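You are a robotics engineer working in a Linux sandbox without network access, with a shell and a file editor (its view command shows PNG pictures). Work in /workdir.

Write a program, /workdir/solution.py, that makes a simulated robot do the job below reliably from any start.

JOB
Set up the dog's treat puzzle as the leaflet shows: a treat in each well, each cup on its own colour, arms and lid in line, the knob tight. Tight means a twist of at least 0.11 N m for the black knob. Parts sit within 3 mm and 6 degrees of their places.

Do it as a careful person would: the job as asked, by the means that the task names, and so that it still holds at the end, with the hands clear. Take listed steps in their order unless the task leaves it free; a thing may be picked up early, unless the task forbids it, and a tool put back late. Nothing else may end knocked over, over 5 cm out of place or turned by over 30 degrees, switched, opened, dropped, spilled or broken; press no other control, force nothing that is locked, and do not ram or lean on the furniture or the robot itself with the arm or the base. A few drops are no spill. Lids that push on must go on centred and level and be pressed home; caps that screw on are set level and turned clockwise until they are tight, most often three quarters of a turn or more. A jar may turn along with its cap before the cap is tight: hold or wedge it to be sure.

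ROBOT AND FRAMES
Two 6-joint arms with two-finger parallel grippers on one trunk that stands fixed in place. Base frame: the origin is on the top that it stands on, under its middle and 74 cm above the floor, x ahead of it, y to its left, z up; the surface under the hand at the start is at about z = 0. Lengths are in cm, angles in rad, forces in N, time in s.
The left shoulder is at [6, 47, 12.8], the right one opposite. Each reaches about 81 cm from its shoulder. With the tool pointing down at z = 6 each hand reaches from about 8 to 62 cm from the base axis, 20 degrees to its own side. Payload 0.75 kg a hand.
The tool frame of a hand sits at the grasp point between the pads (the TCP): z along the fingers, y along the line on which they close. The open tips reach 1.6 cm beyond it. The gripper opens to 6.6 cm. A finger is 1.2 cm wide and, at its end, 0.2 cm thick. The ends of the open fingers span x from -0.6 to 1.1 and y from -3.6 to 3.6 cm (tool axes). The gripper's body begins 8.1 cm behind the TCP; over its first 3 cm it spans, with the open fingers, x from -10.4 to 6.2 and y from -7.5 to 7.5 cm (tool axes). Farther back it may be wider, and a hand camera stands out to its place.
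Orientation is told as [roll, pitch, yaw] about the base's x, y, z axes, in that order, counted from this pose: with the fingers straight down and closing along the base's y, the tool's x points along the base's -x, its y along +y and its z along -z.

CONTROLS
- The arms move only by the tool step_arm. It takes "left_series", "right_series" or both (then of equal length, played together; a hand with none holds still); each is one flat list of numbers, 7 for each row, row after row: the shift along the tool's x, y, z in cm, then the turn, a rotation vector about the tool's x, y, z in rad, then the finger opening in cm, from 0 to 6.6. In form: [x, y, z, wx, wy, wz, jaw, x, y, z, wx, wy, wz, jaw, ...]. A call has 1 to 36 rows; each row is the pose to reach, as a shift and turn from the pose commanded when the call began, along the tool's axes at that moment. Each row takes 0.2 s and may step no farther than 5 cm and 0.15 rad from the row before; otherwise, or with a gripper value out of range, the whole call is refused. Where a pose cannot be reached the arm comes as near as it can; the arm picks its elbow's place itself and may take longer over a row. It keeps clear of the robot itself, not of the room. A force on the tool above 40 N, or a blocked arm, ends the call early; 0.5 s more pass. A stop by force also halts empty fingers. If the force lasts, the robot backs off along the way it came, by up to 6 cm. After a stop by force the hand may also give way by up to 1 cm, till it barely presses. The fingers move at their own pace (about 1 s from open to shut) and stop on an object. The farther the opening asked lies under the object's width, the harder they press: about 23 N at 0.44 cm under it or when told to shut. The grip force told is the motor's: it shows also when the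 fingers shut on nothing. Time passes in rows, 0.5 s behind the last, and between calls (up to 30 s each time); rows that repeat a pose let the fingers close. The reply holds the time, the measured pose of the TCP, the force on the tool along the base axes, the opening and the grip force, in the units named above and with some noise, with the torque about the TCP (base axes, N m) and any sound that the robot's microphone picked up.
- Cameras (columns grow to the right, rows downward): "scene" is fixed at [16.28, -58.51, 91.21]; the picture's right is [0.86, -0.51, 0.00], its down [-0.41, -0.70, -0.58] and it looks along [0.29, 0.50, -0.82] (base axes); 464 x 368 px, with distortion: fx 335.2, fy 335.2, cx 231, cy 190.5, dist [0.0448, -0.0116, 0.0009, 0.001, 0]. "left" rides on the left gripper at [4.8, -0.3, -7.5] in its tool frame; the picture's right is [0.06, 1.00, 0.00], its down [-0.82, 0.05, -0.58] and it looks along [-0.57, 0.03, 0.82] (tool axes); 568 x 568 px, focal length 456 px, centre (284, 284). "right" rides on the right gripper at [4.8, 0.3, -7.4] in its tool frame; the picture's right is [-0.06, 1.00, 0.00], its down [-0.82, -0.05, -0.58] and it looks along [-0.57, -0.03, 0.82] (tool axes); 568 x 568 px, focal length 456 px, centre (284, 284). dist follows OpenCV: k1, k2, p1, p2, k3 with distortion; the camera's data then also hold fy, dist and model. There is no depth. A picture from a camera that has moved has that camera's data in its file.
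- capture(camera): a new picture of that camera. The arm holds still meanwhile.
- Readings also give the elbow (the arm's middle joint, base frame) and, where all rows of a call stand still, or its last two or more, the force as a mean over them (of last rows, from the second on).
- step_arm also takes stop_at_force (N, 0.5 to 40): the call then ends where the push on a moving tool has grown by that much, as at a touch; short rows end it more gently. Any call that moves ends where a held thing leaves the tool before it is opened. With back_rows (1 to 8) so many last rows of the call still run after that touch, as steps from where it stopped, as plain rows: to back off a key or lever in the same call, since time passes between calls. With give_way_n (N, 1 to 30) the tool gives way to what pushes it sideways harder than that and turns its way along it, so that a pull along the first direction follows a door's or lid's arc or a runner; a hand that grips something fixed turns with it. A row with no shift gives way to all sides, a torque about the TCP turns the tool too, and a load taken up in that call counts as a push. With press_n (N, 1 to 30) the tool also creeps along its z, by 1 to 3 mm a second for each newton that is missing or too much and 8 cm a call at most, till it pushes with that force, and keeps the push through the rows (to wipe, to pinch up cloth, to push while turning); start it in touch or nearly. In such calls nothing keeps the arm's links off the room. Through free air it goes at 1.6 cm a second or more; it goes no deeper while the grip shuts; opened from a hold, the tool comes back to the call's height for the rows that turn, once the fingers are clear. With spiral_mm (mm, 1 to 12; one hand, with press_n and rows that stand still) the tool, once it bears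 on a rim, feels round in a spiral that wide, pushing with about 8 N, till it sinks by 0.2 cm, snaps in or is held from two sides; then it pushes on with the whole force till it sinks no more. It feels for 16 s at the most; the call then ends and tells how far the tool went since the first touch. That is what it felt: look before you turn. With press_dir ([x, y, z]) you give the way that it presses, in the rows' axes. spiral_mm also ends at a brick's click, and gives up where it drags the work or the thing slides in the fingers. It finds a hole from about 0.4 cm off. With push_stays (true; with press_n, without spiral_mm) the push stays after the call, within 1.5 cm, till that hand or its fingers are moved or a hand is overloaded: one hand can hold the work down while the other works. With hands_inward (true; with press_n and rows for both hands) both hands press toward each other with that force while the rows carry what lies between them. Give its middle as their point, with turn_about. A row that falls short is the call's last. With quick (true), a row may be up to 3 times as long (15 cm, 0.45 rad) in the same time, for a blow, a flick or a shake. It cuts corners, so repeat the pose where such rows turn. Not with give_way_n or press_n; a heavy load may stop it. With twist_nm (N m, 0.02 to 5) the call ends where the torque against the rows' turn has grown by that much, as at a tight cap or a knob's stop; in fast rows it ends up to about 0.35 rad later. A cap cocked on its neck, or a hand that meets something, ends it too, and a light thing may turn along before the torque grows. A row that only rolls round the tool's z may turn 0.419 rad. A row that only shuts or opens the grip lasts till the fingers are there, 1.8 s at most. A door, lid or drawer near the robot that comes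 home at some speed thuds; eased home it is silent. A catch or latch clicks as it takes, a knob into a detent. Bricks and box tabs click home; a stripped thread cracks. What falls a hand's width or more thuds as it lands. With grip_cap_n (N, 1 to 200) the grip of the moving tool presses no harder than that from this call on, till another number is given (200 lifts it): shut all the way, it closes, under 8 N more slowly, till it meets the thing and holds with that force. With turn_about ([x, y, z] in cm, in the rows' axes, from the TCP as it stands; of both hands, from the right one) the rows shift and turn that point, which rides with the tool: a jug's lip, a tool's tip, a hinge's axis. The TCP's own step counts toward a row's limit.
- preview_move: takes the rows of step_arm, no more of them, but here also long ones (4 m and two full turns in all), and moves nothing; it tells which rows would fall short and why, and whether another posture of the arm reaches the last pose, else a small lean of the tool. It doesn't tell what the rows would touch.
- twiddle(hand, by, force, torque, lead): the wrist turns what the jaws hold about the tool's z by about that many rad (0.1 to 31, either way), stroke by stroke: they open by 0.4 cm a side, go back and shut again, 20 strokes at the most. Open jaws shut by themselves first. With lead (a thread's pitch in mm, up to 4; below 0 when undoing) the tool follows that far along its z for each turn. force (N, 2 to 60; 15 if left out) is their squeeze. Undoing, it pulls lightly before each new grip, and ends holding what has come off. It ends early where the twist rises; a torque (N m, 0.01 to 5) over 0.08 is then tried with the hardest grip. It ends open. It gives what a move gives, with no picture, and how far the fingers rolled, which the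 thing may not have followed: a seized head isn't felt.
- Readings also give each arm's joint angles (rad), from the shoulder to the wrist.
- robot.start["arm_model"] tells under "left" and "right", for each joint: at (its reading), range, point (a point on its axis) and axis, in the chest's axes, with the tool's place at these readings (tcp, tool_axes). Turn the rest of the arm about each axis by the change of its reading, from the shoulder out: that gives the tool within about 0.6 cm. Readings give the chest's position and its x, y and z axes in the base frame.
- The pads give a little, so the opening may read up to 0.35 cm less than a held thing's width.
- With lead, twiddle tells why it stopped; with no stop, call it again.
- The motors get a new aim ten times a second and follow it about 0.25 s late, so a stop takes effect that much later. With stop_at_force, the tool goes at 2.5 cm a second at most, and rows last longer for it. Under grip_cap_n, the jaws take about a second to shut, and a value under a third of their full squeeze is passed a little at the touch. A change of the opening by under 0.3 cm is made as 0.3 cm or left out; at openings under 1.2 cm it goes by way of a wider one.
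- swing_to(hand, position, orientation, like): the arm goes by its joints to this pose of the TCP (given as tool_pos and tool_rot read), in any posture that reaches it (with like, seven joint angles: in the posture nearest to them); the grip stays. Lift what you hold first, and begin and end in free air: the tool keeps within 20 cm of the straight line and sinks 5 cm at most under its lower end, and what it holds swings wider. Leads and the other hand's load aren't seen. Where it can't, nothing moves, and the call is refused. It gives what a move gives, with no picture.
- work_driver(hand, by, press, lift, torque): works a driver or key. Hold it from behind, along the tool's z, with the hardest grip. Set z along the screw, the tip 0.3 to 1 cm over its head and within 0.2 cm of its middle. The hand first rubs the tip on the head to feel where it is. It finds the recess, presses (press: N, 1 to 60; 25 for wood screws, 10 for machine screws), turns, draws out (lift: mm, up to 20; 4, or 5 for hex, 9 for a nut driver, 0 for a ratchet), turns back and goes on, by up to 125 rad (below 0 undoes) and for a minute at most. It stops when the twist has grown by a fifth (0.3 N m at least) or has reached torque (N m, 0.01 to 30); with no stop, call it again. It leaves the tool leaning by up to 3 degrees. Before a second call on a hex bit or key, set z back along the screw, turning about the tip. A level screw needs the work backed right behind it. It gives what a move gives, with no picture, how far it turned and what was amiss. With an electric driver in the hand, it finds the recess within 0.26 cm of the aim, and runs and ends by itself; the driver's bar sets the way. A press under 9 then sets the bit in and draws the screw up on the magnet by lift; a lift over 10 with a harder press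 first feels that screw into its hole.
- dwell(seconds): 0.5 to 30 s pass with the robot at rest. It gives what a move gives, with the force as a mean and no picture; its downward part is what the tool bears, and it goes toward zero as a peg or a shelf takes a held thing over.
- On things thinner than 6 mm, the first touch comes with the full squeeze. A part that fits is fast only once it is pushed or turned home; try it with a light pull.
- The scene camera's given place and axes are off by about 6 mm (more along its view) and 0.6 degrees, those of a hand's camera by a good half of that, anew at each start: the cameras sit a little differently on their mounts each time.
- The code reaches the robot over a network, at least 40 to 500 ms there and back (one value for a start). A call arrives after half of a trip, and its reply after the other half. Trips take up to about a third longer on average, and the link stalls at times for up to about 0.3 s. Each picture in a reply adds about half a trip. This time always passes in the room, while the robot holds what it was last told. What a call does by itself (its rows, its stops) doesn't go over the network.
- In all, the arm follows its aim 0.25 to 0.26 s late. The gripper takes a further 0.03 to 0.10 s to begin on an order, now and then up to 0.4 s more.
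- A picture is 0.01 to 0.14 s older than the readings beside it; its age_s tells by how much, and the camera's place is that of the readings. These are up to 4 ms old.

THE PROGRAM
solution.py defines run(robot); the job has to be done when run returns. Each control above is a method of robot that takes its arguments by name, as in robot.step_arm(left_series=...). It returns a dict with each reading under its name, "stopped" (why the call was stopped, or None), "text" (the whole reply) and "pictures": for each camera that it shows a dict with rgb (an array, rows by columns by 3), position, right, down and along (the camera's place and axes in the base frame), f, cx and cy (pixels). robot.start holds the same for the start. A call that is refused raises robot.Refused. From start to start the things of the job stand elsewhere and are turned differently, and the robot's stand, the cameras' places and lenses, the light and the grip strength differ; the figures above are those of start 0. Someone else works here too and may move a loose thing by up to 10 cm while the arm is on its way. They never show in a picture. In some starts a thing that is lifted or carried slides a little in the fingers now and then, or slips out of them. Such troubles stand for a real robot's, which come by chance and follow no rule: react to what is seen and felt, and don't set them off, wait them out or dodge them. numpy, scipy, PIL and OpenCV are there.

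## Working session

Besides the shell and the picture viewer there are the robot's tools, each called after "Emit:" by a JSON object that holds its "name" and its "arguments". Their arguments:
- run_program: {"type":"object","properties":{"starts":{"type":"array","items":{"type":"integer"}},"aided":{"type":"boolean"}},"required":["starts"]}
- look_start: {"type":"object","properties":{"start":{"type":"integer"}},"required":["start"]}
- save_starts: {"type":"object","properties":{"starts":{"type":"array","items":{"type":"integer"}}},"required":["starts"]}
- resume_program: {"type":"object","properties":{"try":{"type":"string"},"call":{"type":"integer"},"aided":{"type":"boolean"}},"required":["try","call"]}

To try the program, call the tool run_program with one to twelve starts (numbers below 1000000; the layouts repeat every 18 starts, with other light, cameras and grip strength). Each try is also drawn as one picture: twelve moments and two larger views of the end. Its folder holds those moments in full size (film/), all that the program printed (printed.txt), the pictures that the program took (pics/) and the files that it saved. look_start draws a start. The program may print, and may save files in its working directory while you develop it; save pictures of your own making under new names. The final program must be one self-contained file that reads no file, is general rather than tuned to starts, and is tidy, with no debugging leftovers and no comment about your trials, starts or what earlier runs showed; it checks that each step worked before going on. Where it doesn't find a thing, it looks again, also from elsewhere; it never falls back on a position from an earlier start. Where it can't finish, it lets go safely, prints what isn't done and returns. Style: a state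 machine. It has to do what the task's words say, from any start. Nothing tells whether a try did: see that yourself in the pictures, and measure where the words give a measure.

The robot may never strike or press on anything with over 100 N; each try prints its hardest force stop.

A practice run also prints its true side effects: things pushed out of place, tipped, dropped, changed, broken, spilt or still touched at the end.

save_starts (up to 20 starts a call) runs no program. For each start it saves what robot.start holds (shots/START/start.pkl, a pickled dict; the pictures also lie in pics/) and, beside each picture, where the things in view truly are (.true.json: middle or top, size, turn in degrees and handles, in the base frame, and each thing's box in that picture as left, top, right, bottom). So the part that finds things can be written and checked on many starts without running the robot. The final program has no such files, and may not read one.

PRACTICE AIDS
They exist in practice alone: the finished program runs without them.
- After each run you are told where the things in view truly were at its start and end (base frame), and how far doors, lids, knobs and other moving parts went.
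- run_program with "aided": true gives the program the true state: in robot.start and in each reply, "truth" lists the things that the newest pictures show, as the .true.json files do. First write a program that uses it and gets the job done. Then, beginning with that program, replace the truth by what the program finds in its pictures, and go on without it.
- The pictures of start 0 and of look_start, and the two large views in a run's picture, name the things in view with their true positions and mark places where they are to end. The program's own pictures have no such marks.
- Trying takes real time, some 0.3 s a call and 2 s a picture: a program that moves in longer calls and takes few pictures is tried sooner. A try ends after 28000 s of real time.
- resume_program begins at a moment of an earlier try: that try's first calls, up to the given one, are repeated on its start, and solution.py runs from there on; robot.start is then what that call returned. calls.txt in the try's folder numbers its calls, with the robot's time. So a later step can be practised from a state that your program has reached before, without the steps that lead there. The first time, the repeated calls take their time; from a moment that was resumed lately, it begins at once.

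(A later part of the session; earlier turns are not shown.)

```bash
cd /workdir && ls; ls runs | tail -20; cat dev/build.py; cat dev/hooks.py 2>/dev/null | head -120; ls dev
```

```text
dev
old
pics
runs
shots
solution.py
src
start0
006_start20
007_start5
008_start2
009_start2
009_start4
010_start2
011_start2
011_start4
012_start2
012_start4
013_start2
014_start17
014_start2
014_start9
015_start2
016_start2
017_start0
017_start14
017_start6
017_start9
import sys,re,glob
src=''.join(open(f).read() for f in sorted(glob.glob('/workdir/src/[a-z]_*.py')))
if 'final' not in sys.argv:
    job=src[src.index('class Job'):]
    states=sorted(set(re.findall(r'(?:return|else|state =) self\.(\w+)(?![\w(.\[])',job))&set(re.findall(r'def (\w+)\(self\)',job)))
    states=sorted(set(states)|{'square','reach_knob','review','locate','finish'})
    res=[a for a in sys.argv[1:] if a!='final']
    src+='\n_STATES = %r\n_RESUME = %r\n'%(states,[res[0]]+[int(x) for x in res[1:]] if res else None)+open('/workdir/dev/hooks.py').read()
open('/workdir/solution.py','w').write(src)
compile(src,'s','exec'); print(len(src.split('\n')),'lines')


# ======== development hooks ========
import pickle as _pk, time as _tm, traceback as _tb
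np.set_printoptions(precision=2, suppress=True, linewidth=200)
_L = []; _V = []; _T = {}; _N = [0]; _S = []
def _log(*a):
    _L.append('%4d ' % _N[0] + ' '.join(str(x) for x in a))
class _Rob:
    def __init__(s, r): s.r = r; s.start = r.start; s.Refused = r.Refused
    def __getattr__(s, n):
        f = getattr(s.r, n)
        def g(**k):
            out = f(**k); _N[0] += 1
            if n == 'capture': out['pictures'][k['camera']]['call'] = _N[0]
            if out.get('truth'): _T['last'] = out['truth']
            if n not in ('capture', 'preview_move'):
                _T['time'] = out.get('time')
                t = out['text']; odd = [l for l in t.split('\n') if not l.startswith(('left joints', 'right joints')) and not l.startswith(('time', 'left_', 'right_', 'chest', 'truth')) and l.strip()]
                if odd: _log('   TEXT', n, ' / '.join(odd)[:400])
            elif n == 'preview_move' and 'every row is in reach' not in out: _log('   PREVIEW', out['text'][:300])
            return out
        return g
def _flat(o, memo):
    if id(o) in memo: return ('ref', id(o))
    if isinstance(o, (list, tuple)): return ('seq', type(o).__name__, [_flat(x, memo) for x in o])
    if isinstance(o, dict): return ('dict', [(_flat(k, memo), _flat(v, memo)) for k, v in o.items() if not (isinstance(k, str) and k == 'rgb')])
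    if isinstance(o, _Rob): return ('robot',)
    if hasattr(o, '__self__'): return ('meth', _flat(o.__self__, memo), o.__name__)
    if type(o).__name__ in ('Job', 'Hand', 'Arm', 'Calibration', 'Scene', 'Part', 'Step', 'Stance', 'Friction'):
        memo[id(o)] = o; return ('obj', id(o), type(o).__name__, _flat(o.__dict__, memo))
    if isinstance(o, np.ndarray):
        if o.size > 3000: return ('val', _big.setdefault(o.tobytes(), o.copy()))
        return ('val', o.copy())
    return ('val', o)
_big = {}
def _unflat(f, robot, memo):
    k = f[0]
    if k == 'ref': return memo[f[1]]
    if k == 'seq': return {'list': list, 'tuple': tuple}[f[1]](_unflat(x, robot, memo) for x in f[2])
    if k == 'dict': return {_unflat(a, robot, memo): _unflat(b, robot, memo) for a, b in f[1]}
    if k == 'robot': return robot
    if k == 'meth': return getattr(_unflat(f[1], robot, memo), f[2])
    if k == 'obj':
        o = memo[f[1]] = object.__new__(globals()[f[2]]); o.__dict__.update(_unflat(f[3], robot, memo)); return o
    return f[1].copy() if isinstance(f[1], np.ndarray) else f[1]
def _wrap(cls, name, after=None, before=None):
    if not hasattr(cls, name): return
    f = getattr(cls, name)
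    def g(s, *a, **k):
        b = before(s, *a, **k) if before else None
        out = f(s, *a, **k)
        if after: after(s, out, b, *a, **k)
        return out
    g.__name__ = name; setattr(cls, name, g)
_J = []
def _state(name):
    def before(j):
        if not _J: _J.append(j)
        if not _OFF: _S.append((_N[0], name, _flat(j, {})))
        st = j.stance
        _log(name.upper(), '%s %s' % (j.step.name, j.step.where) if name in ('locate', 'square') else '', ('%s yaw %.2f tilt %.2f along %.1f cost %.2f spot %s' % (st.hand.name, st.yaw, st.tilt, st.along, st.cost, j.spot and j.spot[0])) if name in ('approach', 'lower', 'grip_knob') else '')
    _wrap(Job, name, before=before)
_OFF = False
for _n in _STATES: _state(_n)
def _ff(f): return 'None' if f is None else 'seen %.2f match %.2f tw %s %s' % (f.seen, f.match, f.twist[:3], np.degrees(f.twist[3:]).round(1))
_F = []
_fs = fit_shape
def fit_shape(view, shape, *a, **k):
    f = _fs(view, shape, *a, **k); _F[:] = [f]
    if hasattr(view, 'rec'): view.rec['fits'].append((next((n for n, s in {**SHAPES, 'board': BOARD, 'sunk': SUNK_TREAT}.items() if s.hull is shape.hull), None), f.pose, f.match, f.seen, view.camera))
    return f
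def _view(h, v, b, pic):
    v.rec = dict(call=pic.get('call'), hand=h.name, pic={k: x for k, x in pic.items() if k != 'rgb'}, gains=h.gains, reading=v.reading, tool=v.tool, camera=v.camera, opening=h.opening, fits=[], truth=_T.get('last')); _V.append(v.rec)
_wrap(Hand, 'view', _view)
_wrap(Hand, 'learn_camera', lambda h, o, b, p: _log('  camera', h.name, o, h.gains, h.mount_shift))
_wrap(Hand, 'settle', lambda h, o, b, pose, point, *a, **k: _log('  settle n=%d' % (_N[0] - b), apply(pose, point) - apply(h.tool, point), 'bias', (h.friction.state[:6] * 1000).round(0)), lambda h, *a, **k: _N[0])
_wrap(Hand, 'nudge', lambda h, o, b, pose, point, *a, **k: _log('    nudge', 'z %.2f' % apply(pose, point)[2], 'miss', apply(pose, point) - apply(h.tool, point), 'ang %.1f' % np.degrees(norm(rlog(pose[1].T @ h.tool[1]))), 'T' * bool(k.get('touching'))))
for _n in ('shut', 'open'): _wrap(Hand, _n, lambda h, o, b, *a, **k: _log('  jaw', a, h.opening, 'calls', _N[0] - b, 'tips %.2f' % tip_level(h.tool)), lambda *a: _N[0])
_wrap(Job, 'see_board', lambda j, o, b, *a, **k: _log('  board', a[0].name, 'OK' if o else 'FAIL', _ff(_F[0] if _F else None), 'slack %.3f' % _F[0].slack(10.) if _F else '', 'strain %.0f' % getattr(j.calibration, 'strain', -1), j.calibration.state[-3:-1], '%.1f' % np.degrees(j.calibration.state[-1])), lambda j, *a, **k: _F.clear())
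_wrap(Hand, 'measure_load', lambda h, o, b, *a, **k: _log('  load', 'seen %.2f match %.2f' % (_F[0].seen, _F[0].match), 'd', h.load.pose[0] - b[0], np.degrees(rlog(h.load.pose[1] @ b[1].T)).round(1), 'at', h.load.pose[0], 'open', h.opening), lambda h, *a, **k: h.load.pose)
_wrap(Job, 'inspect', lambda j, o, b, step, *a, **k: _log('  inspect', step.name, 'seen %.2f match %.2f' % (o.seen, o.match), 'off', compose(invert(j.scene.seat(step)), o.pose)[0], 'yaw %.1f +-%.1f' % (np.degrees(wrap(heading(o.pose[1]) - heading(j.scene.board[1]), np.pi)), np.degrees(max(o.information[5, 5], 1) ** -.5))))
_wrap(Job, 'take_stock', lambda j, o, b: _log('  stock', [(p.name, p.pose[0].round(1).tolist()) for p in j.scene.loose], len(j.scene.walls)))
_wrap(Job, 'swing_round', lambda j, o, b, yaw: _log('    swing', '%.2f' % yaw, 'twist %.2f' % j.hand.twist, j.hand.tool[0]))
_wrap(Hand, 'feel_twist', lambda h, o, b: _log('    felt %.2f' % o))
_print = print
def print(*a): _log('PRINT', *a); _print('[%d]' % _N[0], *a)
def run(robot):
    r = _Rob(robot); t0 = _tm.time()
    try:
        if _RESUME:
            D = _pk.load(open('/workdir/runs/%s/log.pkl' % _RESUME[0], 'rb'))
            n, name, f = [s for s in D['S'] if s[0] == _RESUME[1]][_RESUME[2] if len(_RESUME) > 2 else -1]
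            j = _unflat(f, r, {}); [j.__dict__.setdefault(k, v) for k, v in Job(r).__dict__.items()]; _N[0] = n; _sv = Job.survey; Job.survey = lambda s: (setattr(Job, 'survey', _sv), getattr(s, name))[1]; j.run()
        else: Job(r).run()
    except Exception: _log(_tb.format_exc()); _print(_tb.format_exc()[-1500:])
    finally:
        open('log.txt', 'w').write('\n'.join(_L) + '\n'); _pk.dump(dict(V=_V, S=_S), open('log.pkl', 'wb'))
        _print('calls', _N[0], 'robot time', _T.get('time'), 'real %.0f' % (_tm.time() - t0))
an2.py
an3.py
bar.py
base0.py
base1.py
build.py
cal1.pkl
cal1.py
cal2.pkl
cal2.py
cal3.py
chamf.py
exp1.py
exp2.py
exp3.py
exp4.py
fing.py
hooks.py
hs.py
knob.py
lay.py
m_left0.png
m_left1.png
m_right0.png
m_right1.png
m_scene0.png
m_scene1.png
mont.py
mot0.py
ob.py
off.py
pl.py
plan.py
px.py
snapdiff.py
step.py
step2.py
step3.py
sz.py
v.png
v2.png
vw.py
```

```bash
cd /workdir && cat dev/vw.py; cat dev/plan.py; cat dev/lay.py
```

```text
"""vw.py RUN call[:crop] ... -> dev/v.png with the fits drawn"""
import pickle,sys,glob,numpy as np,cv2
exec(''.join(open('/workdir/src/'+f).read() for f in ('a_head.py','b_parts.py','c_vision.py')))
np.set_printoptions(precision=2,suppress=True,linewidth=200)
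ALL={**SHAPES,'board':BOARD,'sunk':SUNK_TREAT}
def load(run):
    D=pickle.load(open(f'/workdir/runs/{run}/log.pkl','rb')); R={}
    for r in D['V']: R[r['call']]=r
    pics=sorted(glob.glob(f'/workdir/runs/{run}/pics/*.png')); pics=[p for p in pics if not p.split('/')[-1].startswith('000')]
    calls=sorted(R)
    if len(pics)!=len(calls): print('pics',len(pics),'calls',len(calls))
    for c,p in zip(calls,pics): R[c]['file']=p
    return R
def mk(r):
    pic=dict(r['pic'],rgb=cv2.imread(r['file'])[...,::-1].copy())
    v=View(pic,r['gains'],r['reading'],r['tool'],r['camera']); v.hide_fingers(r['opening']); v.rgb=pic['rgb']; return v
def draw(v,fits,crop=None,size=380,label='',marks=True):
    x0,y0,w=crop or (0,0,568); k=size/w
    im=cv2.resize(np.ascontiguousarray(v.rgb[y0:y0+w,x0:x0+w,::-1]),(size,size),interpolation=cv2.INTER_CUBIC if k>1 else cv2.INTER_AREA)
    for name,pose,match,seen,cam in fits if marks else []:
        if name is None: continue
        v.camera=cam
        for pts,n,col,_ in model_edges(v,ALL[name],pose):
            for u in (v.project(pts)+.5-[x0,y0])*k: cv2.circle(im,(int(u[0]),int(u[1])),1,(0,255,0) if match>.6 else (255,0,255),-1)
    cv2.putText(im,label,(3,13),0,.45,(255,255,255),3); cv2.putText(im,label,(3,13),0,.45,(0,0,200),1); return im
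def sheet(ims,n=4,out='/workdir/dev/v.png'):
    n=min(n,len(ims)); ims=ims+[ims[0]*0]*(-len(ims)%n)
    cv2.imwrite(out,np.vstack([np.hstack(ims[i:i+n]) for i in range(0,len(ims),n)]))
if __name__=='__main__':
    R=load(sys.argv[1]); ims=[]
    if len(sys.argv)==2:
        for c,r in R.items(): print(c,r['hand'],r['tool'][0],[(f[0],round(f[2],2)) for f in r['fits']][-3:])
        sys.exit()
    for a in sys.argv[2:]:
        marks=not a.endswith('-'); a=a.rstrip('-')
        c,*crop=a.split(':'); r=R[int(c)]; crop=[int(x) for x in crop[0].split(',')] if crop else None
        ims.append(draw(mk(r),r['fits'],crop,label=c+' '+' '.join('%s %.2f'%((f[0] or '')[:5],f[2]) for f in r['fits'][-3:]),marks=marks))
    sheet(ims)
def diag(v,shape,pose,crop=None,size=500,label='',hidden=None):
    x0,y0,w=crop or (0,0,568); k=size/w
    im=cv2.resize(np.ascontiguousarray(v.rgb[y0:y0+w,x0:x0+w,::-1]),(size,size),interpolation=cv2.INTER_CUBIC if k>1 else cv2.INTER_AREA)
    for pts,n,col,_ in model_edges(v,shape,pose):
        uv=v.project(pts); off,seen,ok=edge_offsets(v,uv,n,col,3,True,hidden)
        for u,o,s,f in zip((uv+.5-[x0,y0])*k,off,seen,ok):
            if s: cv2.circle(im,(int(u[0]),int(u[1])),2,(255,0,255) if not f else (0,255,0) if abs(o)<1.3 else (0,255,255) if o>0 else (255,128,0),-1)
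    cv2.putText(im,label,(3,13),0,.45,(0,0,200),1); return im
import sys,pickle,time
sys.path.insert(0,'/workdir/dev')
from lay import truth
import glob
exec(''.join(open(f).read() for f in sorted(glob.glob('/workdir/src/[a-z]_*.py'))))
class R:
    Refused=Exception
NM={'white spacer':'spacer','orange puzzle arm':'orange arm','teal puzzle arm':'teal arm','purple puzzle lid':'lid','black knob':'knob'}
for s in map(int,sys.argv[1:]) if sys.argv[1:] else range(18):
    r=R(); r.start=pickle.load(open(f'/workdir/shots/{s}/start.pkl','rb')); j=Job(r); T=truth(s); b=T['puzzle board']
    j.calibration.state[-3:]=*b['centre'][:2],np.radians(b['yaw']); j.knows_board=True; sc=j.scene
    for n,t in T.items():
        m=NM.get(n) or (n.split()[0]+' cup' if 'cup' in n else 'treat' if n.startswith('round dog') else None)
        if m: sc.loose.append(Part(m,upright(*t['centre'][:2],.4*(m=='treat'),np.radians(t['yaw']))))
    ok=(sc.CELLS[...,0]<56)&(sc.CELLS[...,0]>12)&(abs(sc.CELLS[...,1])<55); sc.filled+=1; sc.bare+=ok
    out=[]; t0=time.time()
    for j.step in j.steps:
        if not j.candidates():
            if j.step.name=='treat': sc.loose.append(Part('treat',upright(42,-33,.4)))
            else: out.append('?'); sc.placed[j.step]=Part(j.step.name,upright(*j.step.seat)); continue
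        txt=''
        try:
            while True:
                j.plan(); st=j.stance; txt+=st.hand.name[0]+('%.2g'%st.tilt if st.tilt else '')+('@%+d'%st.along if st.along else '')
                if not j.spot: break
                j.part.pose=j.spot; txt+='>(%d,%d)'%tuple(j.spot[0][:2])
        except GiveUp as e: txt+='FAIL '+str(e)
        sc.loose.remove(j.part); j.part.pose=upright(*j.step.seat); sc.placed[j.step]=j.part; out.append(txt)
    print(s,' '.join(out),'%.1fs'%(time.time()-t0))
import json,glob,numpy as np,pickle
def truth(s):
    T={}
    for f in glob.glob(f'/workdir/shots/{s}/pics/*.true.json'):
        d=json.load(open(f)); L=d if isinstance(d,list) else d.get('things',d)
        for t in L: T[t['name']]=t
    return T
if __name__=='__main__':
  for s in range(18):
    T=truth(s); S=pickle.load(open(f'shots/{s}/start.pkl','rb'))
    sh=[np.array(S['arm_model'][h]['point'][1])[:2]+S['chest position'][:2] for h in ('left','right')]
    b=T.get('puzzle board')
    if s==0: print(list(T), sh)
    print(s,b and (b['centre'][:2],b['yaw'],[round(float(np.linalg.norm(b['centre'][:2]-x))) for x in sh]),[(n[:7],t['centre'],t['size'],t['yaw'],t.get('tilt')) for n,t in T.items() if not any(k in n for k in ('treat ','cup','arm','lid','spacer','board'))], sh[0].round(0))
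```

```bash
cd /workdir && grep -n -E "swing|felt|inspect (orange|teal|lid|knob)|PRINT|REACH_KNOB|SQUARE|REVIEW" runs/017_start6/log.txt | cut -c1-150 | awk 'NR<75 || NR>0' | head -170
```

```text
17:  27 PRINT the right hand has seen too little of the board
113: 123   inspect orange arm seen 0.58 match 0.69 off [ 0.06  0.01 -0.01] yaw -0.1 +-0.1
114: 123   inspect orange arm seen 0.58 match 0.69 off [ 0.06  0.01 -0.01] yaw -0.1 +-0.1
130: 138   inspect orange arm seen 0.53 match 0.47 off [0.04 0.06 0.03] yaw 0.2 +-0.1
135: 140   inspect orange arm seen 0.42 match 0.42 off [ 0.04  0.05 -0.  ] yaw 0.3 +-0.1
147: 147   inspect orange arm seen 0.76 match 0.39 off [0.07 0.01 0.02] yaw 0.0 +-0.1
164: 160   inspect orange arm seen 0.29 match 0.49 off [-0.    0.   -0.04] yaw 0.0 +-0.1
169: 162   inspect orange arm seen 0.21 match 0.51 off [0.04 0.01 0.02] yaw 0.3 +-0.1
181: 169   inspect orange arm seen 0.25 match 0.38 off [-0.02  0.    0.01] yaw 1.5 +-0.1
184: 171   inspect orange arm seen 0.59 match 0.42 off [ 0.05 -0.01 -0.  ] yaw 3.1 +-0.1
202: 187   inspect orange arm seen 0.00 match 0.00 off [0. 0. 0.] yaw -0.1 +-57.3
207: 189   inspect orange arm seen 0.00 match 0.00 off [0. 0. 0.] yaw -0.1 +-57.3
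219: 197   inspect teal arm seen 0.57 match 0.97 off [ 0.01  0.07 -0.01] yaw -0.2 +-0.1
220: 197   inspect orange arm seen 0.17 match 0.16 off [ 0.02  0.01 -0.01] yaw 21.9 +-0.2
221: 197   inspect teal arm seen 0.57 match 0.97 off [ 0.01  0.07 -0.01] yaw -0.2 +-0.1
237: 212   inspect teal arm seen 0.48 match 0.84 off [-0.11  0.1   0.05] yaw 0.0 +-0.1
238: 212   inspect orange arm seen 0.01 match 0.00 off [0. 0. 0.] yaw -0.1 +-57.3
243: 214   inspect teal arm seen 0.41 match 0.72 off [-0.05  0.12 -0.05] yaw -0.0 +-0.1
244: 214   inspect orange arm seen 0.04 match 0.00 off [0. 0. 0.] yaw -0.1 +-57.3
263: 228   inspect teal arm seen 0.67 match 0.84 off [-0.01 -0.04  0.09] yaw -0.3 +-0.1
264: 228   inspect orange arm seen 0.00 match 0.00 off [0. 0. 0.] yaw -0.1 +-57.3
282: 243   inspect teal arm seen 0.27 match 0.88 off [ 0.05  0.15 -0.07] yaw -0.6 +-0.1
283: 243   inspect orange arm seen 0.05 match 0.62 off [0.01 0.   0.  ] yaw 3.6 +-0.2
288: 245   inspect teal arm seen 0.25 match 0.97 off [ 0.    0.11 -0.02] yaw -0.4 +-0.1
289: 245   inspect orange arm seen 0.06 match 0.07 off [0. 0. 0.] yaw 3.6 +-0.3
312: 263   inspect teal arm seen 0.32 match 0.78 off [-0.03 -0.02  0.04] yaw -0.2 +-0.1
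313: 263   inspect orange arm seen 0.02 match 0.83 off [ 0. -0.  0.] yaw 2.3 +-0.2
331: 280   inspect teal arm seen 0.00 match 0.00 off [0. 0. 0.] yaw -0.2 +-57.3
332: 280   inspect orange arm seen 0.00 match 0.00 off [0. 0. 0.] yaw 2.3 +-57.3
337: 282   inspect teal arm seen 0.00 match 0.00 off [0. 0. 0.] yaw -0.2 +-57.3
338: 282   inspect orange arm seen 0.00 match 0.00 off [0. 0. 0.] yaw 2.3 +-57.3
348: 288   inspect lid seen 0.57 match 1.00 off [-0.03  0.01  0.01] yaw -0.1 +-0.1
349: 288   inspect teal arm seen 0.00 match 0.00 off [0. 0. 0.] yaw -0.2 +-57.3
350: 288   inspect orange arm seen 0.00 match 0.00 off [0. 0. 0.] yaw 2.3 +-57.3
351: 288   inspect lid seen 0.57 match 1.00 off [-0.03  0.01  0.01] yaw -0.1 +-0.1
368: 304   inspect lid seen 0.38 match 0.92 off [-0.03  0.01  0.  ] yaw -0.2 +-0.1
369: 304   inspect teal arm seen 0.02 match 1.00 off [ 0. -0.  0.] yaw 1.6 +-0.7
370: 304   inspect orange arm seen 0.01 match 1.00 off [ 0.   -0.01  0.  ] yaw 3.2 +-1.0
375: 306   inspect lid seen 0.33 match 0.98 off [0.16 0.01 0.01] yaw 0.1 +-0.1
376: 306   inspect teal arm seen 0.12 match 1.00 off [-0.    0.03 -0.  ] yaw 0.6 +-0.1
377: 306   inspect orange arm seen 0.02 match 1.00 off [ 0.   -0.01  0.  ] yaw 2.8 +-0.5
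388: 313   inspect lid seen 0.48 match 0.94 off [-0.07 -0.01  0.02] yaw -0.2 +-0.1
389: 313   inspect teal arm seen 0.01 match 1.00 off [ 0.   -0.01  0.  ] yaw 0.9 +-0.8
390: 313   inspect orange arm seen 0.02 match 0.20 off [ 0.   -0.01  0.  ] yaw 7.9 +-2.6
391: 313   inspect knob seen 1.00 match 1.00 off [0.03 0.01 0.05] yaw 45.6 +-7.6
393: 313 REACH_KNOB  
396: 316   inspect knob seen 1.00 match 1.00 off [-0.06  0.04  0.06] yaw -0.0 +-13.5
402: 320     swing -0.05 twist 0.07 [37.25  3.66 12.82]
403: 321     swing -2.05 twist 0.03 [37.27  3.67 12.82]
404: 322     swing -3.85 twist 0.06 [37.27  3.65 12.8 ]
406: 325     swing 1.95 twist -0.04 [37.2   3.83 12.79]
409: 326   inspect knob seen 1.00 match 1.00 off [-0.11  0.02 -0.11] yaw -0.0 +-10.5
415: 330     swing -0.05 twist 0.06 [37.14  3.67 12.72]
416: 331     swing -2.05 twist 0.03 [37.32  3.79 12.62]
417: 332     swing -3.85 twist 0.07 [37.37  3.6  12.6 ]
419: 335     swing 1.95 twist -0.07 [37.23  3.71 12.36]
422: 336   inspect knob seen 1.00 match 1.00 off [-0.11  0.04 -0.22] yaw -0.0 +-9.4
429: 341     swing -0.05 twist 0.07 [37.26  3.62 12.67]
430: 342     swing -2.05 twist 0.04 [37.3   3.67 12.66]
431: 343     swing -3.85 twist 0.07 [37.31  3.63 12.63]
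433: 346     swing 1.95 twist -0.01 [37.47  3.54 12.61]
436: 347   inspect knob seen 1.00 match 1.00 off [-0.1   0.04 -0.32] yaw -0.0 +-11.4
442: 351     swing -0.05 twist 0.07 [37.42  3.62 12.55]
443: 352     swing -2.05 twist 0.08 [37.22  3.54 12.52]
444: 353     swing -3.85 twist 0.08 [37.19  3.71 12.5 ]
446: 356     swing 1.95 twist -0.04 [37.19  3.71 12.49]
449: 357   inspect knob seen 1.00 match 1.00 off [-0.13  0.01 -0.42] yaw -0.0 +-10.9
454: 360     swing 1.45 twist 0.07 [37.27  3.6  12.49]
455: 361     swing 0.95 twist 0.08 [37.27  3.61 12.47]
456: 362     swing 0.45 twist 0.05 [37.28  3.62 12.46]
457: 363     swing -0.05 twist 0.01 [37.27  3.63 12.45]
458: 364     swing -0.55 twist 0.08 [37.27  3.64 12.45]
459: 365     swing -1.05 twist 0.04 [37.29  3.66 12.44]
460: 366     swing -1.55 twist 0.07 [37.3   3.65 12.44]
461: 367     swing -2.05 twist 0.08 [37.31  3.65 12.43]
462: 368     swing -2.55 twist 0.09 [37.32  3.65 12.43]
463: 369     swing -3.05 twist 0.08 [37.32  3.64 12.42]
464: 370     swing -3.55 twist 0.07 [37.33  3.63 12.41]
465: 371     swing -3.85 twist 0.04 [37.31  3.62 12.4 ]
467: 374     swing 1.95 twist -0.03 [37.39  3.6  12.38]
470: 375   inspect knob seen 1.00 match 1.00 off [-0.11  0.02 -0.56] yaw -0.0 +-10.9
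475: 378     swing 1.45 twist 0.08 [37.29  3.74 12.43]
476: 379     swing 0.95 twist 0.09 [37.35  3.7  12.43]
477: 380     swing 0.45 twist 0.04 [37.37  3.67 12.42]
478: 381     swing -0.05 twist 0.07 [37.38  3.64 12.42]
479: 382     swing -0.55 twist 0.05 [37.37  3.6  12.41]
480: 383     swing -1.05 twist 0.10 [37.34  3.57 12.39]
481: 384     swing -1.55 twist 0.07 [37.29  3.54 12.39]
482: 385     swing -2.05 twist 0.07 [37.22  3.54 12.37]
483: 386     swing -2.55 twist 0.04 [37.19  3.57 12.36]
484: 387     swing -3.05 twist 0.02 [37.16  3.63 12.37]
485: 388     swing -3.55 twist 0.06 [37.16  3.68 12.36]
486: 389     swing -3.85 twist 0.07 [37.22  3.7  12.34]
488: 392     swing 1.95 twist -0.03 [37.37  3.65 12.38]
491: 393   inspect knob seen 1.00 match 1.00 off [-0.11  0.02 -0.65] yaw -0.0 +-10.7
496: 396     swing 1.45 twist 0.07 [37.27  3.59 12.37]
497: 397     swing 0.95 twist 0.06 [37.25  3.6  12.37]
498: 398     swing 0.45 twist 0.06 [37.23  3.61 12.37]
499: 399     swing -0.05 twist 0.07 [37.24  3.63 12.36]
500: 400     swing -0.55 twist 0.08 [37.25  3.65 12.35]
501: 401     swing -1.05 twist 0.14 [37.27  3.66 12.35]
502: 402     swing -1.25 twist 0.22 [37.27  3.67 12.34]
503: 403     swing -1.45 twist 0.41 [37.28  3.69 12.34]
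504: 404     felt 0.37
507: 407   inspect lid seen 0.55 match 1.00 off [-0.07  0.    0.03] yaw -2.2 +-0.1
508: 407   inspect teal arm seen 0.00 match 0.00 off [0. 0. 0.] yaw 0.6 +-57.3
509: 407   inspect orange arm seen 0.00 match 0.00 off [0. 0. 0.] yaw 2.3 +-57.3
525: 422   inspect lid seen 0.00 match 0.00 off [0. 0. 0.] yaw -2.2 +-57.3
526: 422   inspect teal arm seen 0.04 match 1.00 off [-0.08 -0.01 -0.05] yaw -2.8 +-0.1
527: 422   inspect orange arm seen 0.11 match 0.11 off [-0.03 -0.01 -0.02] yaw 11.2 +-0.2
532: 424   inspect lid seen 0.00 match 0.00 off [0. 0. 0.] yaw -2.2 +-57.3
533: 424   inspect teal arm seen 0.00 match 0.00 off [0. 0. 0.] yaw -2.8 +-57.3
534: 424   inspect orange arm seen 0.03 match 0.00 off [0. 0. 0.] yaw 2.3 +-57.3
543: 429   inspect lid seen 0.02 match 0.50 off [-0.01 -0.   -0.01] yaw -1.2 +-0.2
544: 429   inspect teal arm seen 0.06 match 1.00 off [-0.1  -0.03 -0.06] yaw -2.3 +-0.1
545: 429   inspect orange arm seen 0.10 match 0.00 off [0. 0. 0.] yaw 2.3 +-57.3
619: 499   inspect lid seen 0.00 match 0.00 off [0. 0. 0.] yaw -2.2 +-57.3
620: 499   inspect teal arm seen 0.00 match 0.00 off [0. 0. 0.] yaw -2.3 +-57.3
621: 499   inspect orange arm seen 0.00 match 0.00 off [0. 0. 0.] yaw 2.3 +-57.3
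626: 501   inspect lid seen 0.00 match 0.00 off [0. 0. 0.] yaw -2.2 +-57.3
627: 501   inspect teal arm seen 0.00 match 0.00 off [0. 0. 0.] yaw -2.3 +-57.3
628: 501   inspect orange arm seen 0.00 match 0.00 off [0. 0. 0.] yaw 2.3 +-57.3
637: 506   inspect lid seen 0.00 match 0.00 off [0. 0. 0.] yaw -2.2 +-57.3
638: 506   inspect teal arm seen 0.00 match 0.00 off [0. 0. 0.] yaw -2.3 +-57.3
639: 506   inspect orange arm seen 0.00 match 0.00 off [0. 0. 0.] yaw 2.3 +-57.3
656: 520   inspect lid seen 0.30 match 0.65 off [ 0.09 -0.03 -0.05] yaw 2.9 +-0.2
657: 520   inspect teal arm seen 0.12 match 0.52 off [ 0.08 -0.04 -0.01] yaw -5.9 +-0.2
658: 520   inspect orange arm seen 0.09 match 0.00 off [0. 0. 0.] yaw 2.3 +-57.3
663: 522   inspect lid seen 0.16 match 0.39 off [ 0.03 -0.01 -0.01] yaw 2.0 +-0.3
664: 522   inspect teal arm seen 0.12 match 0.39 off [ 0.02 -0.01 -0.01] yaw -7.0 +-0.3
665: 522   inspect orange arm seen 0.10 match 0.00 off [0. 0. 0.] yaw 2.3 +-57.3
674: 527   inspect lid seen 0.31 match 0.75 off [ 0.11  0.   -0.11] yaw 3.4 +-0.1
675: 527   inspect teal arm seen 0.14 match 0.63 off [ 0.07 -0.03 -0.02] yaw -4.9 +-0.2
676: 527   inspect orange arm seen 0.12 match 0.17 off [ 0.   -0.01  0.  ] yaw 2.7 +-0.3
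679: 527 SQUARE teal arm on the post 
687: 535     swing 4.55 twist -0.06 [37.22  3.29  7.39]
690: 538   inspect lid seen 0.56 match 1.00 off [-0.03  0.04  0.01] yaw 5.2 +-0.1
691: 538   inspect teal arm seen 0.06 match 0.94 off [-0.02  0.02  0.01] yaw -2.5 +-0.3
692: 538   inspect orange arm seen 0.00 match 0.00 off [0. 0. 0.] yaw 2.3 +-57.3
694: 538 SQUARE lid on the post 
701: 545     swing 4.54 twist 0.09 [37.24  3.49  9.73]
704: 548   inspect lid seen 0.51 match 1.00 off [-0.02  0.07  0.01] yaw 0.2 +-0.1
705: 548   inspect teal arm seen 0.00 match 0.00 off [0. 0. 0.] yaw -2.5 +-57.3
706: 548   inspect orange arm seen 0.15 match 0.14 off [ 0.02  0.01 -0.01] yaw 26.4 +-0.3
722: 563   inspect lid seen 0.30 match 0.91 off [ 0.03  0.   -0.  ] yaw 0.3 +-0.1
723: 563   inspect teal arm seen 0.20 match 0.92 off [-0.02 -0.   -0.02] yaw -1.8 +-0.1
724: 563   inspect orange arm seen 0.23 match 0.16 off [0.01 0.   0.03] yaw 3.0 +-0.3
729: 565   inspect lid seen 0.09 match 1.00 off [ 0.01 -0.01  0.03] yaw 0.7 +-0.3
730: 565   inspect teal arm seen 0.17 match 0.98 off [-0.02 -0.01 -0.02] yaw -2.0 +-0.1
731: 565   inspect orange arm seen 0.22 match 0.20 off [ 0.01 -0.    0.01] yaw 2.9 +-0.3
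742: 572   inspect lid seen 0.48 match 0.86 off [-0.11 -0.05 -0.13] yaw -7.5 +-0.1
743: 572   inspect teal arm seen 0.24 match 1.00 off [-0.12 -0.08 -0.05] yaw -0.0 +-0.1
744: 572   inspect orange arm seen 0.23 match 0.14 off [0.   0.02 0.  ] yaw 2.8 +-0.3
747: 572 SQUARE lid on the post 
754: 582     swing 4.55 twist -0.04 [37.32  3.49  9.76]
757: 585   inspect lid seen 0.52 match 1.00 off [-0.03 -0.07  0.01] yaw 0.0 +-0.1
758: 585   inspect teal arm seen 0.00 match 0.00 off [0. 0. 0.] yaw -0.0 +-57.3
759: 585   inspect orange arm seen 0.15 match 0.17 off [ 0.01  0.   -0.01] yaw 25.1 +-0.3
776: 602   inspect lid seen 0.32 match 0.84 off [ 0.03 -0.01  0.07] yaw 0.3 +-0.1
777: 602   inspect teal arm seen 0.14 match 0.63 off [-0.    0.01  0.  ] yaw 2.7 +-0.2
778: 602   inspect orange arm seen 0.05 match 0.15 off [-0. -0. -0.] yaw 19.0 +-0.3
783: 604   inspect lid seen 0.15 match 0.81 off [ 0. -0. -0.] yaw 0.3 +-0.1
784: 604   inspect teal arm seen 0.17 match 0.49 off [-0.01  0.16  0.04] yaw 4.4 +-0.1
785: 604   inspect orange arm seen 0.12 match 0.17 off [-0. -0. -0.] yaw 19.2 +-0.2
795: 610   inspect lid seen 0.37 match 1.00 off [-0.04 -0.05 -0.01] yaw 0.5 +-0.1
796: 610   inspect teal arm seen 0.19 match 0.73 off [-0.06 -0.03 -0.04] yaw 2.4 +-0.2
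797: 610   inspect orange arm seen 0.19 match 0.11 off [-0.01 -0.   -0.01] yaw 18.4 +-0.3
849: 659   inspect lid seen 0.00 match 0.00 off [0. 0. 0.] yaw 0.5 +-57.3
850: 659   inspect teal arm seen 0.00 match 0.00 off [0. 0. 0.] yaw 2.4 +-57.3
851: 659   inspect orange arm seen 0.00 match 0.00 off [0. 0. 0.] yaw 2.3 +-57.3
```

```bash
cd /workdir && sed -n 510,760p runs/017_start6/log.txt | grep -v -E "nudge|inspect orange" | cut -c1-170
```

```text
 407 NEXT_STEP  
 407 LOCATE treat in the red well 
 407 PLAN  
 407 APPROACH  right yaw 0.87 tilt 0.00 along 0.0 cost 0.14 spot None
 412 GRASP  
 415   settle n=1 [ 0.01 -0.08 -0.  ] bias [-1. -2. -1. -8. -1.  3.]
 416   settle n=1 [ 0.01 -0.01  0.04] bias [-1. -1. -2. -8.  1.  4.]
 417   jaw (5.0,) 2.23 calls 1 tips 1.12
 419   load seen 0.55 match 1.00 d [ 0.01 -0.06  0.03] [-0. -0.  0.] at [ 0.2  -0.06  2.45] open 2.23
 419 CARRY  
 422   load seen 0.55 match 1.00 d [-0.    0.    0.01] [-0. -0. -0.] at [ 0.2  -0.05  2.46] open 2.23
 422   board right OK seen 0.14 match 1.00 tw [-0.06 -0.03  0.03] [0.2 0.1 0.4] slack 0.049 strain 2 [37.29  3.63] 80.2
 422   inspect lid seen 0.00 match 0.00 off [0. 0. 0.] yaw -2.2 +-57.3
 422   inspect teal arm seen 0.04 match 1.00 off [-0.08 -0.01 -0.05] yaw -2.8 +-0.1
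 422 LOWER  right yaw 6.84 tilt 0.00 along 0.0 cost 0.17 spot None
 424   load seen 0.55 match 1.00 d [-0.01  0.    0.01] [-0. -0. -0.] at [ 0.19 -0.05  2.47] open 2.23
 424   board right OK seen 0.14 match 1.00 tw [-0.02 -0.01 -0.04] [ 0.2 -0.   0.3] slack 0.040 strain 1 [37.27  3.63] 80.3
 424   inspect lid seen 0.00 match 0.00 off [0. 0. 0.] yaw -2.2 +-57.3
 424   inspect teal arm seen 0.00 match 0.00 off [0. 0. 0.] yaw -2.8 +-57.3
 425   settle n=1 [ 0.01 -0.01 -0.04] bias [-3. -1.  6. -5. -5. -4.]
 425 INSERT  
 426 RELEASE  
 427   jaw (3.7,) 3.74 calls 1 tips 2.93
 428 CHECK  
 429   board right OK seen 0.22 match 1.00 tw [ 0.01 -0.01 -0.1 ] [0.1 0.1 0.2] slack 0.029 strain 5 [37.25  3.63] 80.4
 429   inspect lid seen 0.02 match 0.50 off [-0.01 -0.   -0.01] yaw -1.2 +-0.2
 429   inspect teal arm seen 0.06 match 1.00 off [-0.1  -0.03 -0.06] yaw -2.3 +-0.1
 429   inspect treat seen 1.00 match 1.00 off [-0.04  0.07  0.02] yaw -48.3 +-5.4
 429 NEXT_STEP  
 429 LOCATE treat in the yellow well 
 429 PLAN  
 429 APPROACH  right yaw 0.60 tilt 0.00 along 0.0 cost 0.00 spot [16.  1.  0.]
 432 GRASP  
 435   settle n=1 [0.03 0.09 0.1 ] bias [ 1.  1. -3. -3.  3. -3.]
 440   settle n=5 [ 0.01 -0.08 -0.02] bias [ 2. -1. -3. -5. -1. -2.]
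 441   jaw (5.0,) 2.22 calls 1 tips 1.28
 443   load seen 0.62 match 1.00 d [ 0.02 -0.05  0.02] [ 0. -0. -0.] at [ 0.38 -0.05  2.62] open 2.22
 443 CARRY  
 446   load seen 0.63 match 1.00 d [-0.01 -0.    0.02] [-0. -0. -0.] at [ 0.37 -0.05  2.64] open 2.22
 446 LOWER  right yaw 1.37 tilt 0.00 along 0.0 cost 0.00 spot [16.  1.  0.]
 448   load seen 0.63 match 1.00 d [-0. -0.  0.] [-0. -0.  0.] at [ 0.37 -0.05  2.64] open 2.22
 455   settle n=7 [-0.02  0.05 -0.03] bias [-4. -2.  4.  2. -3. -0.]
 455 INSERT  
 456 RELEASE  
 457   jaw (3.7,) 3.72 calls 1 tips 0.92
 458 PLAN  
 458 APPROACH  right yaw 0.71 tilt 0.00 along 0.0 cost 0.07 spot [16. -5.  0.]
 461 GRASP  
 464   settle n=1 [0.04 0.07 0.03] bias [ 1. -1. -0. -3. -3. -3.]
 465   settle n=1 [0.01 0.02 0.07] bias [ 1. -1. -0. -2. -3. -3.]
 466   jaw (5.0,) 2.22 calls 1 tips 0.95
 468   load seen 0.55 match 1.00 d [ 0.18 -0.05  0.04] [ 0. -0. -0.] at [ 0.22 -0.05  2.31] open 2.22
 468 CARRY  
 471   load seen 0.55 match 1.00 d [-0.01  0.    0.01] [ 0. -0. -0.] at [ 0.21 -0.05  2.33] open 2.22
 471 LOWER  right yaw 1.34 tilt 0.00 along 0.0 cost 0.00 spot [16. -5.  0.]
 473   load seen 0.55 match 1.00 d [-0.   -0.    0.01] [-0. -0. -0.] at [ 0.21 -0.05  2.33] open 2.22
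 479   settle n=6 [-0.01  0.03 -0.04] bias [-1. -5.  3.  1. -5. -2.]
 479 INSERT  
 480 RELEASE  
 481   jaw (3.7,) 3.72 calls 1 tips 0.65
 482 PLAN  
 482 APPROACH  left yaw -1.38 tilt 0.00 along 0.0 cost 0.00 spot None
 488 GRASP  
 491   settle n=1 [-0.06 -0.03 -0.  ] bias [ 3. -5.  6. -3. -6. -1.]
 492   settle n=1 [-0.09  0.01 -0.03] bias [ 3. -6.  8. -4. -8. -1.]
 493   jaw (5.0,) 2.23 calls 1 tips 0.25
 495   load seen 0.52 match 1.00 d [-0.04  0.05  0.09] [ 0. -0. -0.] at [0.17 0.05 2.24] open 2.23
 495 CARRY  
 499   load seen 0.52 match 1.00 d [-0.01  0.    0.02] [ 0. -0. -0.] at [0.16 0.05 2.26] open 2.23
 499   board left OK seen 0.18 match 1.00 tw [0.13 0.03 0.16] [-0.1 -0.1  0.3] slack 0.020 strain 16 [37.34  3.64] 80.4
 499   inspect lid seen 0.00 match 0.00 off [0. 0. 0.] yaw -2.2 +-57.3
 499   inspect teal arm seen 0.00 match 0.00 off [0. 0. 0.] yaw -2.3 +-57.3
 499 LOWER  left yaw 0.35 tilt 0.00 along 0.0 cost 0.26 spot None
 501   load seen 0.52 match 1.00 d [0.   0.01 0.01] [ 0. -0. -0.] at [0.16 0.05 2.27] open 2.23
 501   board left OK seen 0.18 match 1.00 tw [0.04 0.   0.13] [-0.  -0.3  0.2] slack 0.026 strain 11 [37.38  3.64] 80.5
 501   inspect lid seen 0.00 match 0.00 off [0. 0. 0.] yaw -2.2 +-57.3
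 501   inspect teal arm seen 0.00 match 0.00 off [0. 0. 0.] yaw -2.3 +-57.3
 502   settle n=1 [-0.03  0.02  0.09] bias [ 1. -3. -0.  2. -0.  3.]
 502 INSERT  
 503 RELEASE  
 504   jaw (3.7,) 3.67 calls 1 tips 3.10
 505 CHECK  
 506   board left OK seen 0.25 match 1.00 tw [-0.06 -0.05 -0.02] [ 0.  -0.3 -0. ] slack 0.018 strain 1 [37.37  3.61] 80.5
 506   inspect lid seen 0.00 match 0.00 off [0. 0. 0.] yaw -2.2 +-57.3
 506   inspect teal arm seen 0.00 match 0.00 off [0. 0. 0.] yaw -2.3 +-57.3
 506   inspect treat seen 1.00 match 0.77 off [-0.03  0.04  0.14] yaw -60.9 +-7.5
 506 NEXT_STEP  
 506 LOCATE treat in the blue well 
 506 PLAN  
 506 APPROACH  left yaw -1.36 tilt 0.12 along 0.0 cost 0.00 spot None
 510 GRASP  
 513   settle n=1 [-0.01  0.03 -0.01] bias [ 1. -2. -3. -2. -0.  4.]
 514   settle n=1 [0.02 0.04 0.02] bias [ 1. -2. -2. -2. -0.  4.]
 515   jaw (5.0,) 2.22 calls 1 tips 0.45
 517   load seen 0.57 match 1.00 d [0.04 0.05 0.09] [-0. -0. -0.] at [0.34 0.05 2.46] open 2.22
 517 CARRY  
 520   load seen 0.57 match 0.94 d [-0.01  0.    0.03] [ 0. -0. -0.] at [0.33 0.06 2.49] open 2.22
 520   board left OK seen 0.19 match 1.00 tw [0.06 0.09 0.03] [-0.1 -0.2  0.3] slack 0.027 strain 5 [37.45  3.66] 80.5
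 520   inspect lid seen 0.30 match 0.65 off [ 0.09 -0.03 -0.05] yaw 2.9 +-0.2
 520   inspect teal arm seen 0.12 match 0.52 off [ 0.08 -0.04 -0.01] yaw -5.9 +-0.2
 520 LOWER  left yaw -0.85 tilt 0.12 along 0.0 cost 0.00 spot None
 522   load seen 0.57 match 1.00 d [-0.01 -0.01  0.01] [ 0. -0. -0.] at [0.32 0.05 2.5 ] open 2.22
 522   board left OK seen 0.15 match 1.00 tw [0.07 0.01 0.09] [-0.1 -0.1  0.2] slack 0.029 strain 6 [37.52  3.67] 80.6
 522   inspect lid seen 0.16 match 0.39 off [ 0.03 -0.01 -0.01] yaw 2.0 +-0.3
 522   inspect teal arm seen 0.12 match 0.39 off [ 0.02 -0.01 -0.01] yaw -7.0 +-0.3
 523   settle n=1 [-0.03 -0.04  0.06] bias [ 2. -7. -1. -0. -1.  8.]
 523 INSERT  
 524 RELEASE  
 525   jaw (3.7,) 3.72 calls 1 tips 3.06
 526 CHECK  
 527   board left OK seen 0.22 match 1.00 tw [-0.1  -0.01 -0.05] [-0.1 -0.1  0.1] slack 0.028 strain 3 [37.47  3.65] 80.6
 527   inspect lid seen 0.31 match 0.75 off [ 0.11  0.   -0.11] yaw 3.4 +-0.1
 527   inspect teal arm seen 0.14 match 0.63 off [ 0.07 -0.03 -0.02] yaw -4.9 +-0.2
 527   inspect treat seen 1.00 match 1.00 off [-0.04  0.18  0.08] yaw 50.7 +-5.7
 527 NEXT_STEP  
 527 SQUARE teal arm on the post 
 529   board left OK seen 0.39 match 1.00 tw [-0.19 -0.09  0.02] [-0.  -0.1 -0.4] slack 0.012 strain 8 [37.37  3.6 ] 80.3
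 531   settle n=2 [0.12 0.02 0.07] bias [ 2. -3. 11. -1. -8.  2.]
 533   settle n=1 [0.02 0.07 0.11] bias [-0. -3.  5.  0. -3.  2.]
 534   jaw (10.0,) 4.81 calls 1 tips 5.78
 535     swing 4.55 twist -0.06 [37.22  3.29  7.39]
 536   jaw (6.6,) 6.6 calls 1 tips 5.57
 538   board left OK seen 0.44 match 0.99 tw [-0.06 -0.05 -0.05] [ 0.1 -0.1 -0.2] slack 0.012 strain 4 [37.34  3.58] 80.2
 538   inspect lid seen 0.56 match 1.00 off [-0.03  0.04  0.01] yaw 5.2 +-0.1
 538   inspect teal arm seen 0.06 match 0.94 off [-0.02  0.02  0.01] yaw -2.5 +-0.3
 538 NEXT_STEP  
 538 SQUARE lid on the post 
 540   board left OK seen 0.34 match 1.00 tw [-0.04  0.01 -0.02] [-0.  -0.1  0. ] slack 0.014 strain 0 [37.33  3.59] 80.2
 541   settle n=1 [0.02 0.01 0.1 ] bias [  1.  -6.  11.   0. -10.   3.]
 543   settle n=1 [0.02 0.03 0.02] bias [ 1. -4.  6. -0. -5.  5.]
 544   jaw (10.0,) 4.75 calls 1 tips 7.95
 545     swing 4.54 twist 0.09 [37.24  3.49  9.73]
 546   jaw (6.6,) 6.55 calls 1 tips 8.10
 548   board left OK seen 0.36 match 1.00 tw [-0.07 -0.04 -0.03] [ 0.  -0.1  0.1] slack 0.015 strain 1 [37.3   3.57] 80.2
 548   inspect lid seen 0.51 match 1.00 off [-0.02  0.07  0.01] yaw 0.2 +-0.1
 548   inspect teal arm seen 0.00 match 0.00 off [0. 0. 0.] yaw -2.5 +-57.3
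 548 NEXT_STEP  
 548 LOCATE treat in the green well 
 548 PLAN  
 548 APPROACH  right yaw 0.54 tilt 0.12 along 0.0 cost 0.00 spot None
 553 GRASP  
 556   settle n=1 [ 0.03 -0.05  0.01] bias [-2.  3. -4. -2.  0. -1.]
 557   settle n=1 [ 0.02 -0.08 -0.01] bias [-2.  2. -3. -3. -1. -1.]
 558   jaw (5.0,) 2.23 calls 1 tips 0.88
 560   load seen 0.55 match 0.94 d [ 0.03 -0.04  0.03] [ 0. -0.  0.] at [ 0.28 -0.04  2.3 ] open 2.23
 560 CARRY  
 563   load seen 0.55 match 1.00 d [-0.   -0.    0.01] [-0. -0. -0.] at [ 0.28 -0.04  2.3 ] open 2.23
 563   board right OK seen 0.17 match 1.00 tw [-0.01  0.05  0.05] [ 0.  -0.2  0.2] slack 0.032 strain 3 [37.29  3.6 ] 80.2
 563   inspect lid seen 0.30 match 0.91 off [ 0.03  0.   -0.  ] yaw 0.3 +-0.1
 563   inspect teal arm seen 0.20 match 0.92 off [-0.02 -0.   -0.02] yaw -1.8 +-0.1
 563 LOWER  right yaw 1.05 tilt 0.12 along 0.0 cost 0.00 spot None
 565   load seen 0.55 match 1.00 d [ 0.01 -0.   -0.01] [ 0. -0. -0.] at [ 0.29 -0.05  2.3 ] open 2.23
 565   board right OK seen 0.15 match 1.00 tw [-0.03  0.01  0.02] [0.  0.  0.1] slack 0.011 strain 1 [37.26  3.61] 80.3
 565   inspect lid seen 0.09 match 1.00 off [ 0.01 -0.01  0.03] yaw 0.7 +-0.3
 565   inspect teal arm seen 0.17 match 0.98 off [-0.02 -0.01 -0.02] yaw -2.0 +-0.1
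 568   settle n=3 [0.05 0.01 0.19] bias [-0. -2.  1.  2. -3.  1.]
 568 INSERT  
 569 RELEASE  
 570   jaw (3.7,) 3.7 calls 1 tips 3.02
 571 CHECK  
 572   board right OK seen 0.27 match 1.00 tw [-0.03 -0.02 -0.13] [-0.1 -0.1  0. ] slack 0.010 strain 8 [37.25  3.6 ] 80.3
 572   inspect lid seen 0.48 match 0.86 off [-0.11 -0.05 -0.13] yaw -7.5 +-0.1
 572   inspect teal arm seen 0.24 match 1.00 off [-0.12 -0.08 -0.05] yaw -0.0 +-0.1
 572   inspect treat seen 1.00 match 1.00 off [-0.03  0.06  0.03] yaw -20.3 +-5.4
 572 NEXT_STEP  
 572 SQUARE lid on the post 
 577   board left OK seen 0.33 match 1.00 tw [ 0.04 -0.03 -0.02] [ 0.1 -0.1  0. ] slack 0.015 strain 1 [37.27  3.6 ] 80.3
 578   settle n=1 [-0.01  0.06 -0.09] bias [ 3. -3.  3.  1. -4.  1.]
 580   settle n=1 [-0.02  0.02 -0.03] bias [ 3. -2.  1.  1. -2.  2.]
 581   jaw (10.0,) 4.75 calls 1 tips 8.07
 582     swing 4.55 twist -0.04 [37.32  3.49  9.76]
 583   jaw (6.6,) 6.55 calls 1 tips 8.10
 585   board left OK seen 0.35 match 1.00 tw [-0.02 -0.06 -0.03] [ 0.  -0.1 -0.1] slack 0.015 strain 1 [37.27  3.57] 80.2
 585   inspect lid seen 0.52 match 1.00 off [-0.03 -0.07  0.01] yaw 0.0 +-0.1
 585   inspect teal arm seen 0.00 match 0.00 off [0. 0. 0.] yaw -0.0 +-57.3
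 585 NEXT_STEP  
```

```bash
cd /workdir && python3 dev/vw.py 017_start6 407 520 527 538 548 565 572 585
```

```text
(no output)
```

View /workdir/dev/v.png

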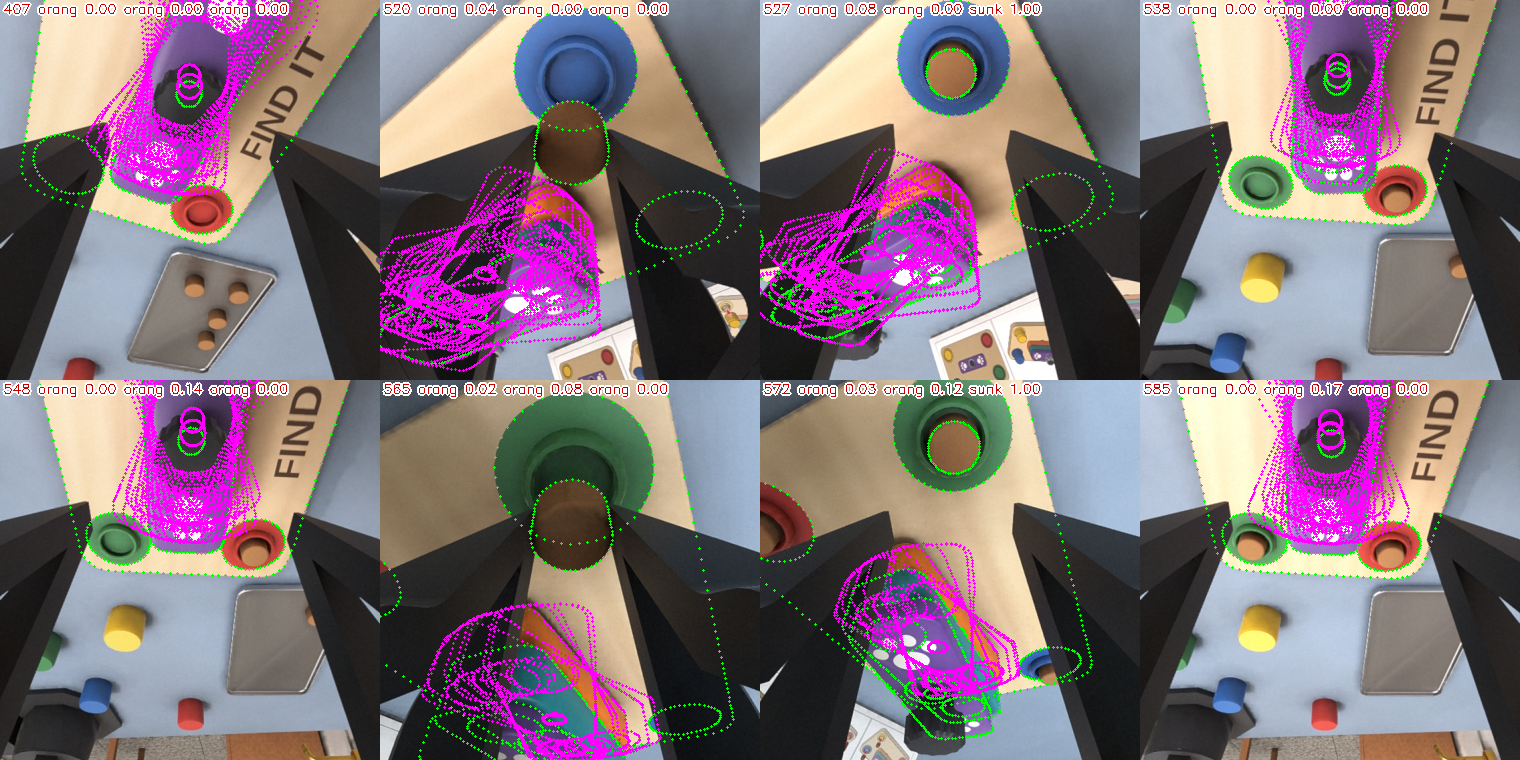

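```bash
cd /workdir && python3 dev/vw.py 017_start6 407- 429- 506- 520- 538- 563- 565- 572- && ls runs/017_start6/ runs/017_start6/film | head -40; sed -n 565,572p runs/017_start6/calls.txt | cut -c1-250
```

```text
runs/017_start6/:
calls.txt
film
film.png
log.pkl
log.txt
pics
printed.txt
solution.py

runs/017_start6/film:
00_0s.png
01_46s.png
02_83s.png
03_139s.png
04_222s.png
05_315s.png
06_494s.png
07_644s.png
08_798s.png
09_983s.png
10_1153s.png
11_1384s.png
565 928.4 s capture
566 929.9 s step_arm
567 931.3 s step_arm
568 932.8 s step_arm
569 934.0 s step_arm
570 935.4 s step_arm
571 937.3 s step_arm
572 937.6 s capture
```

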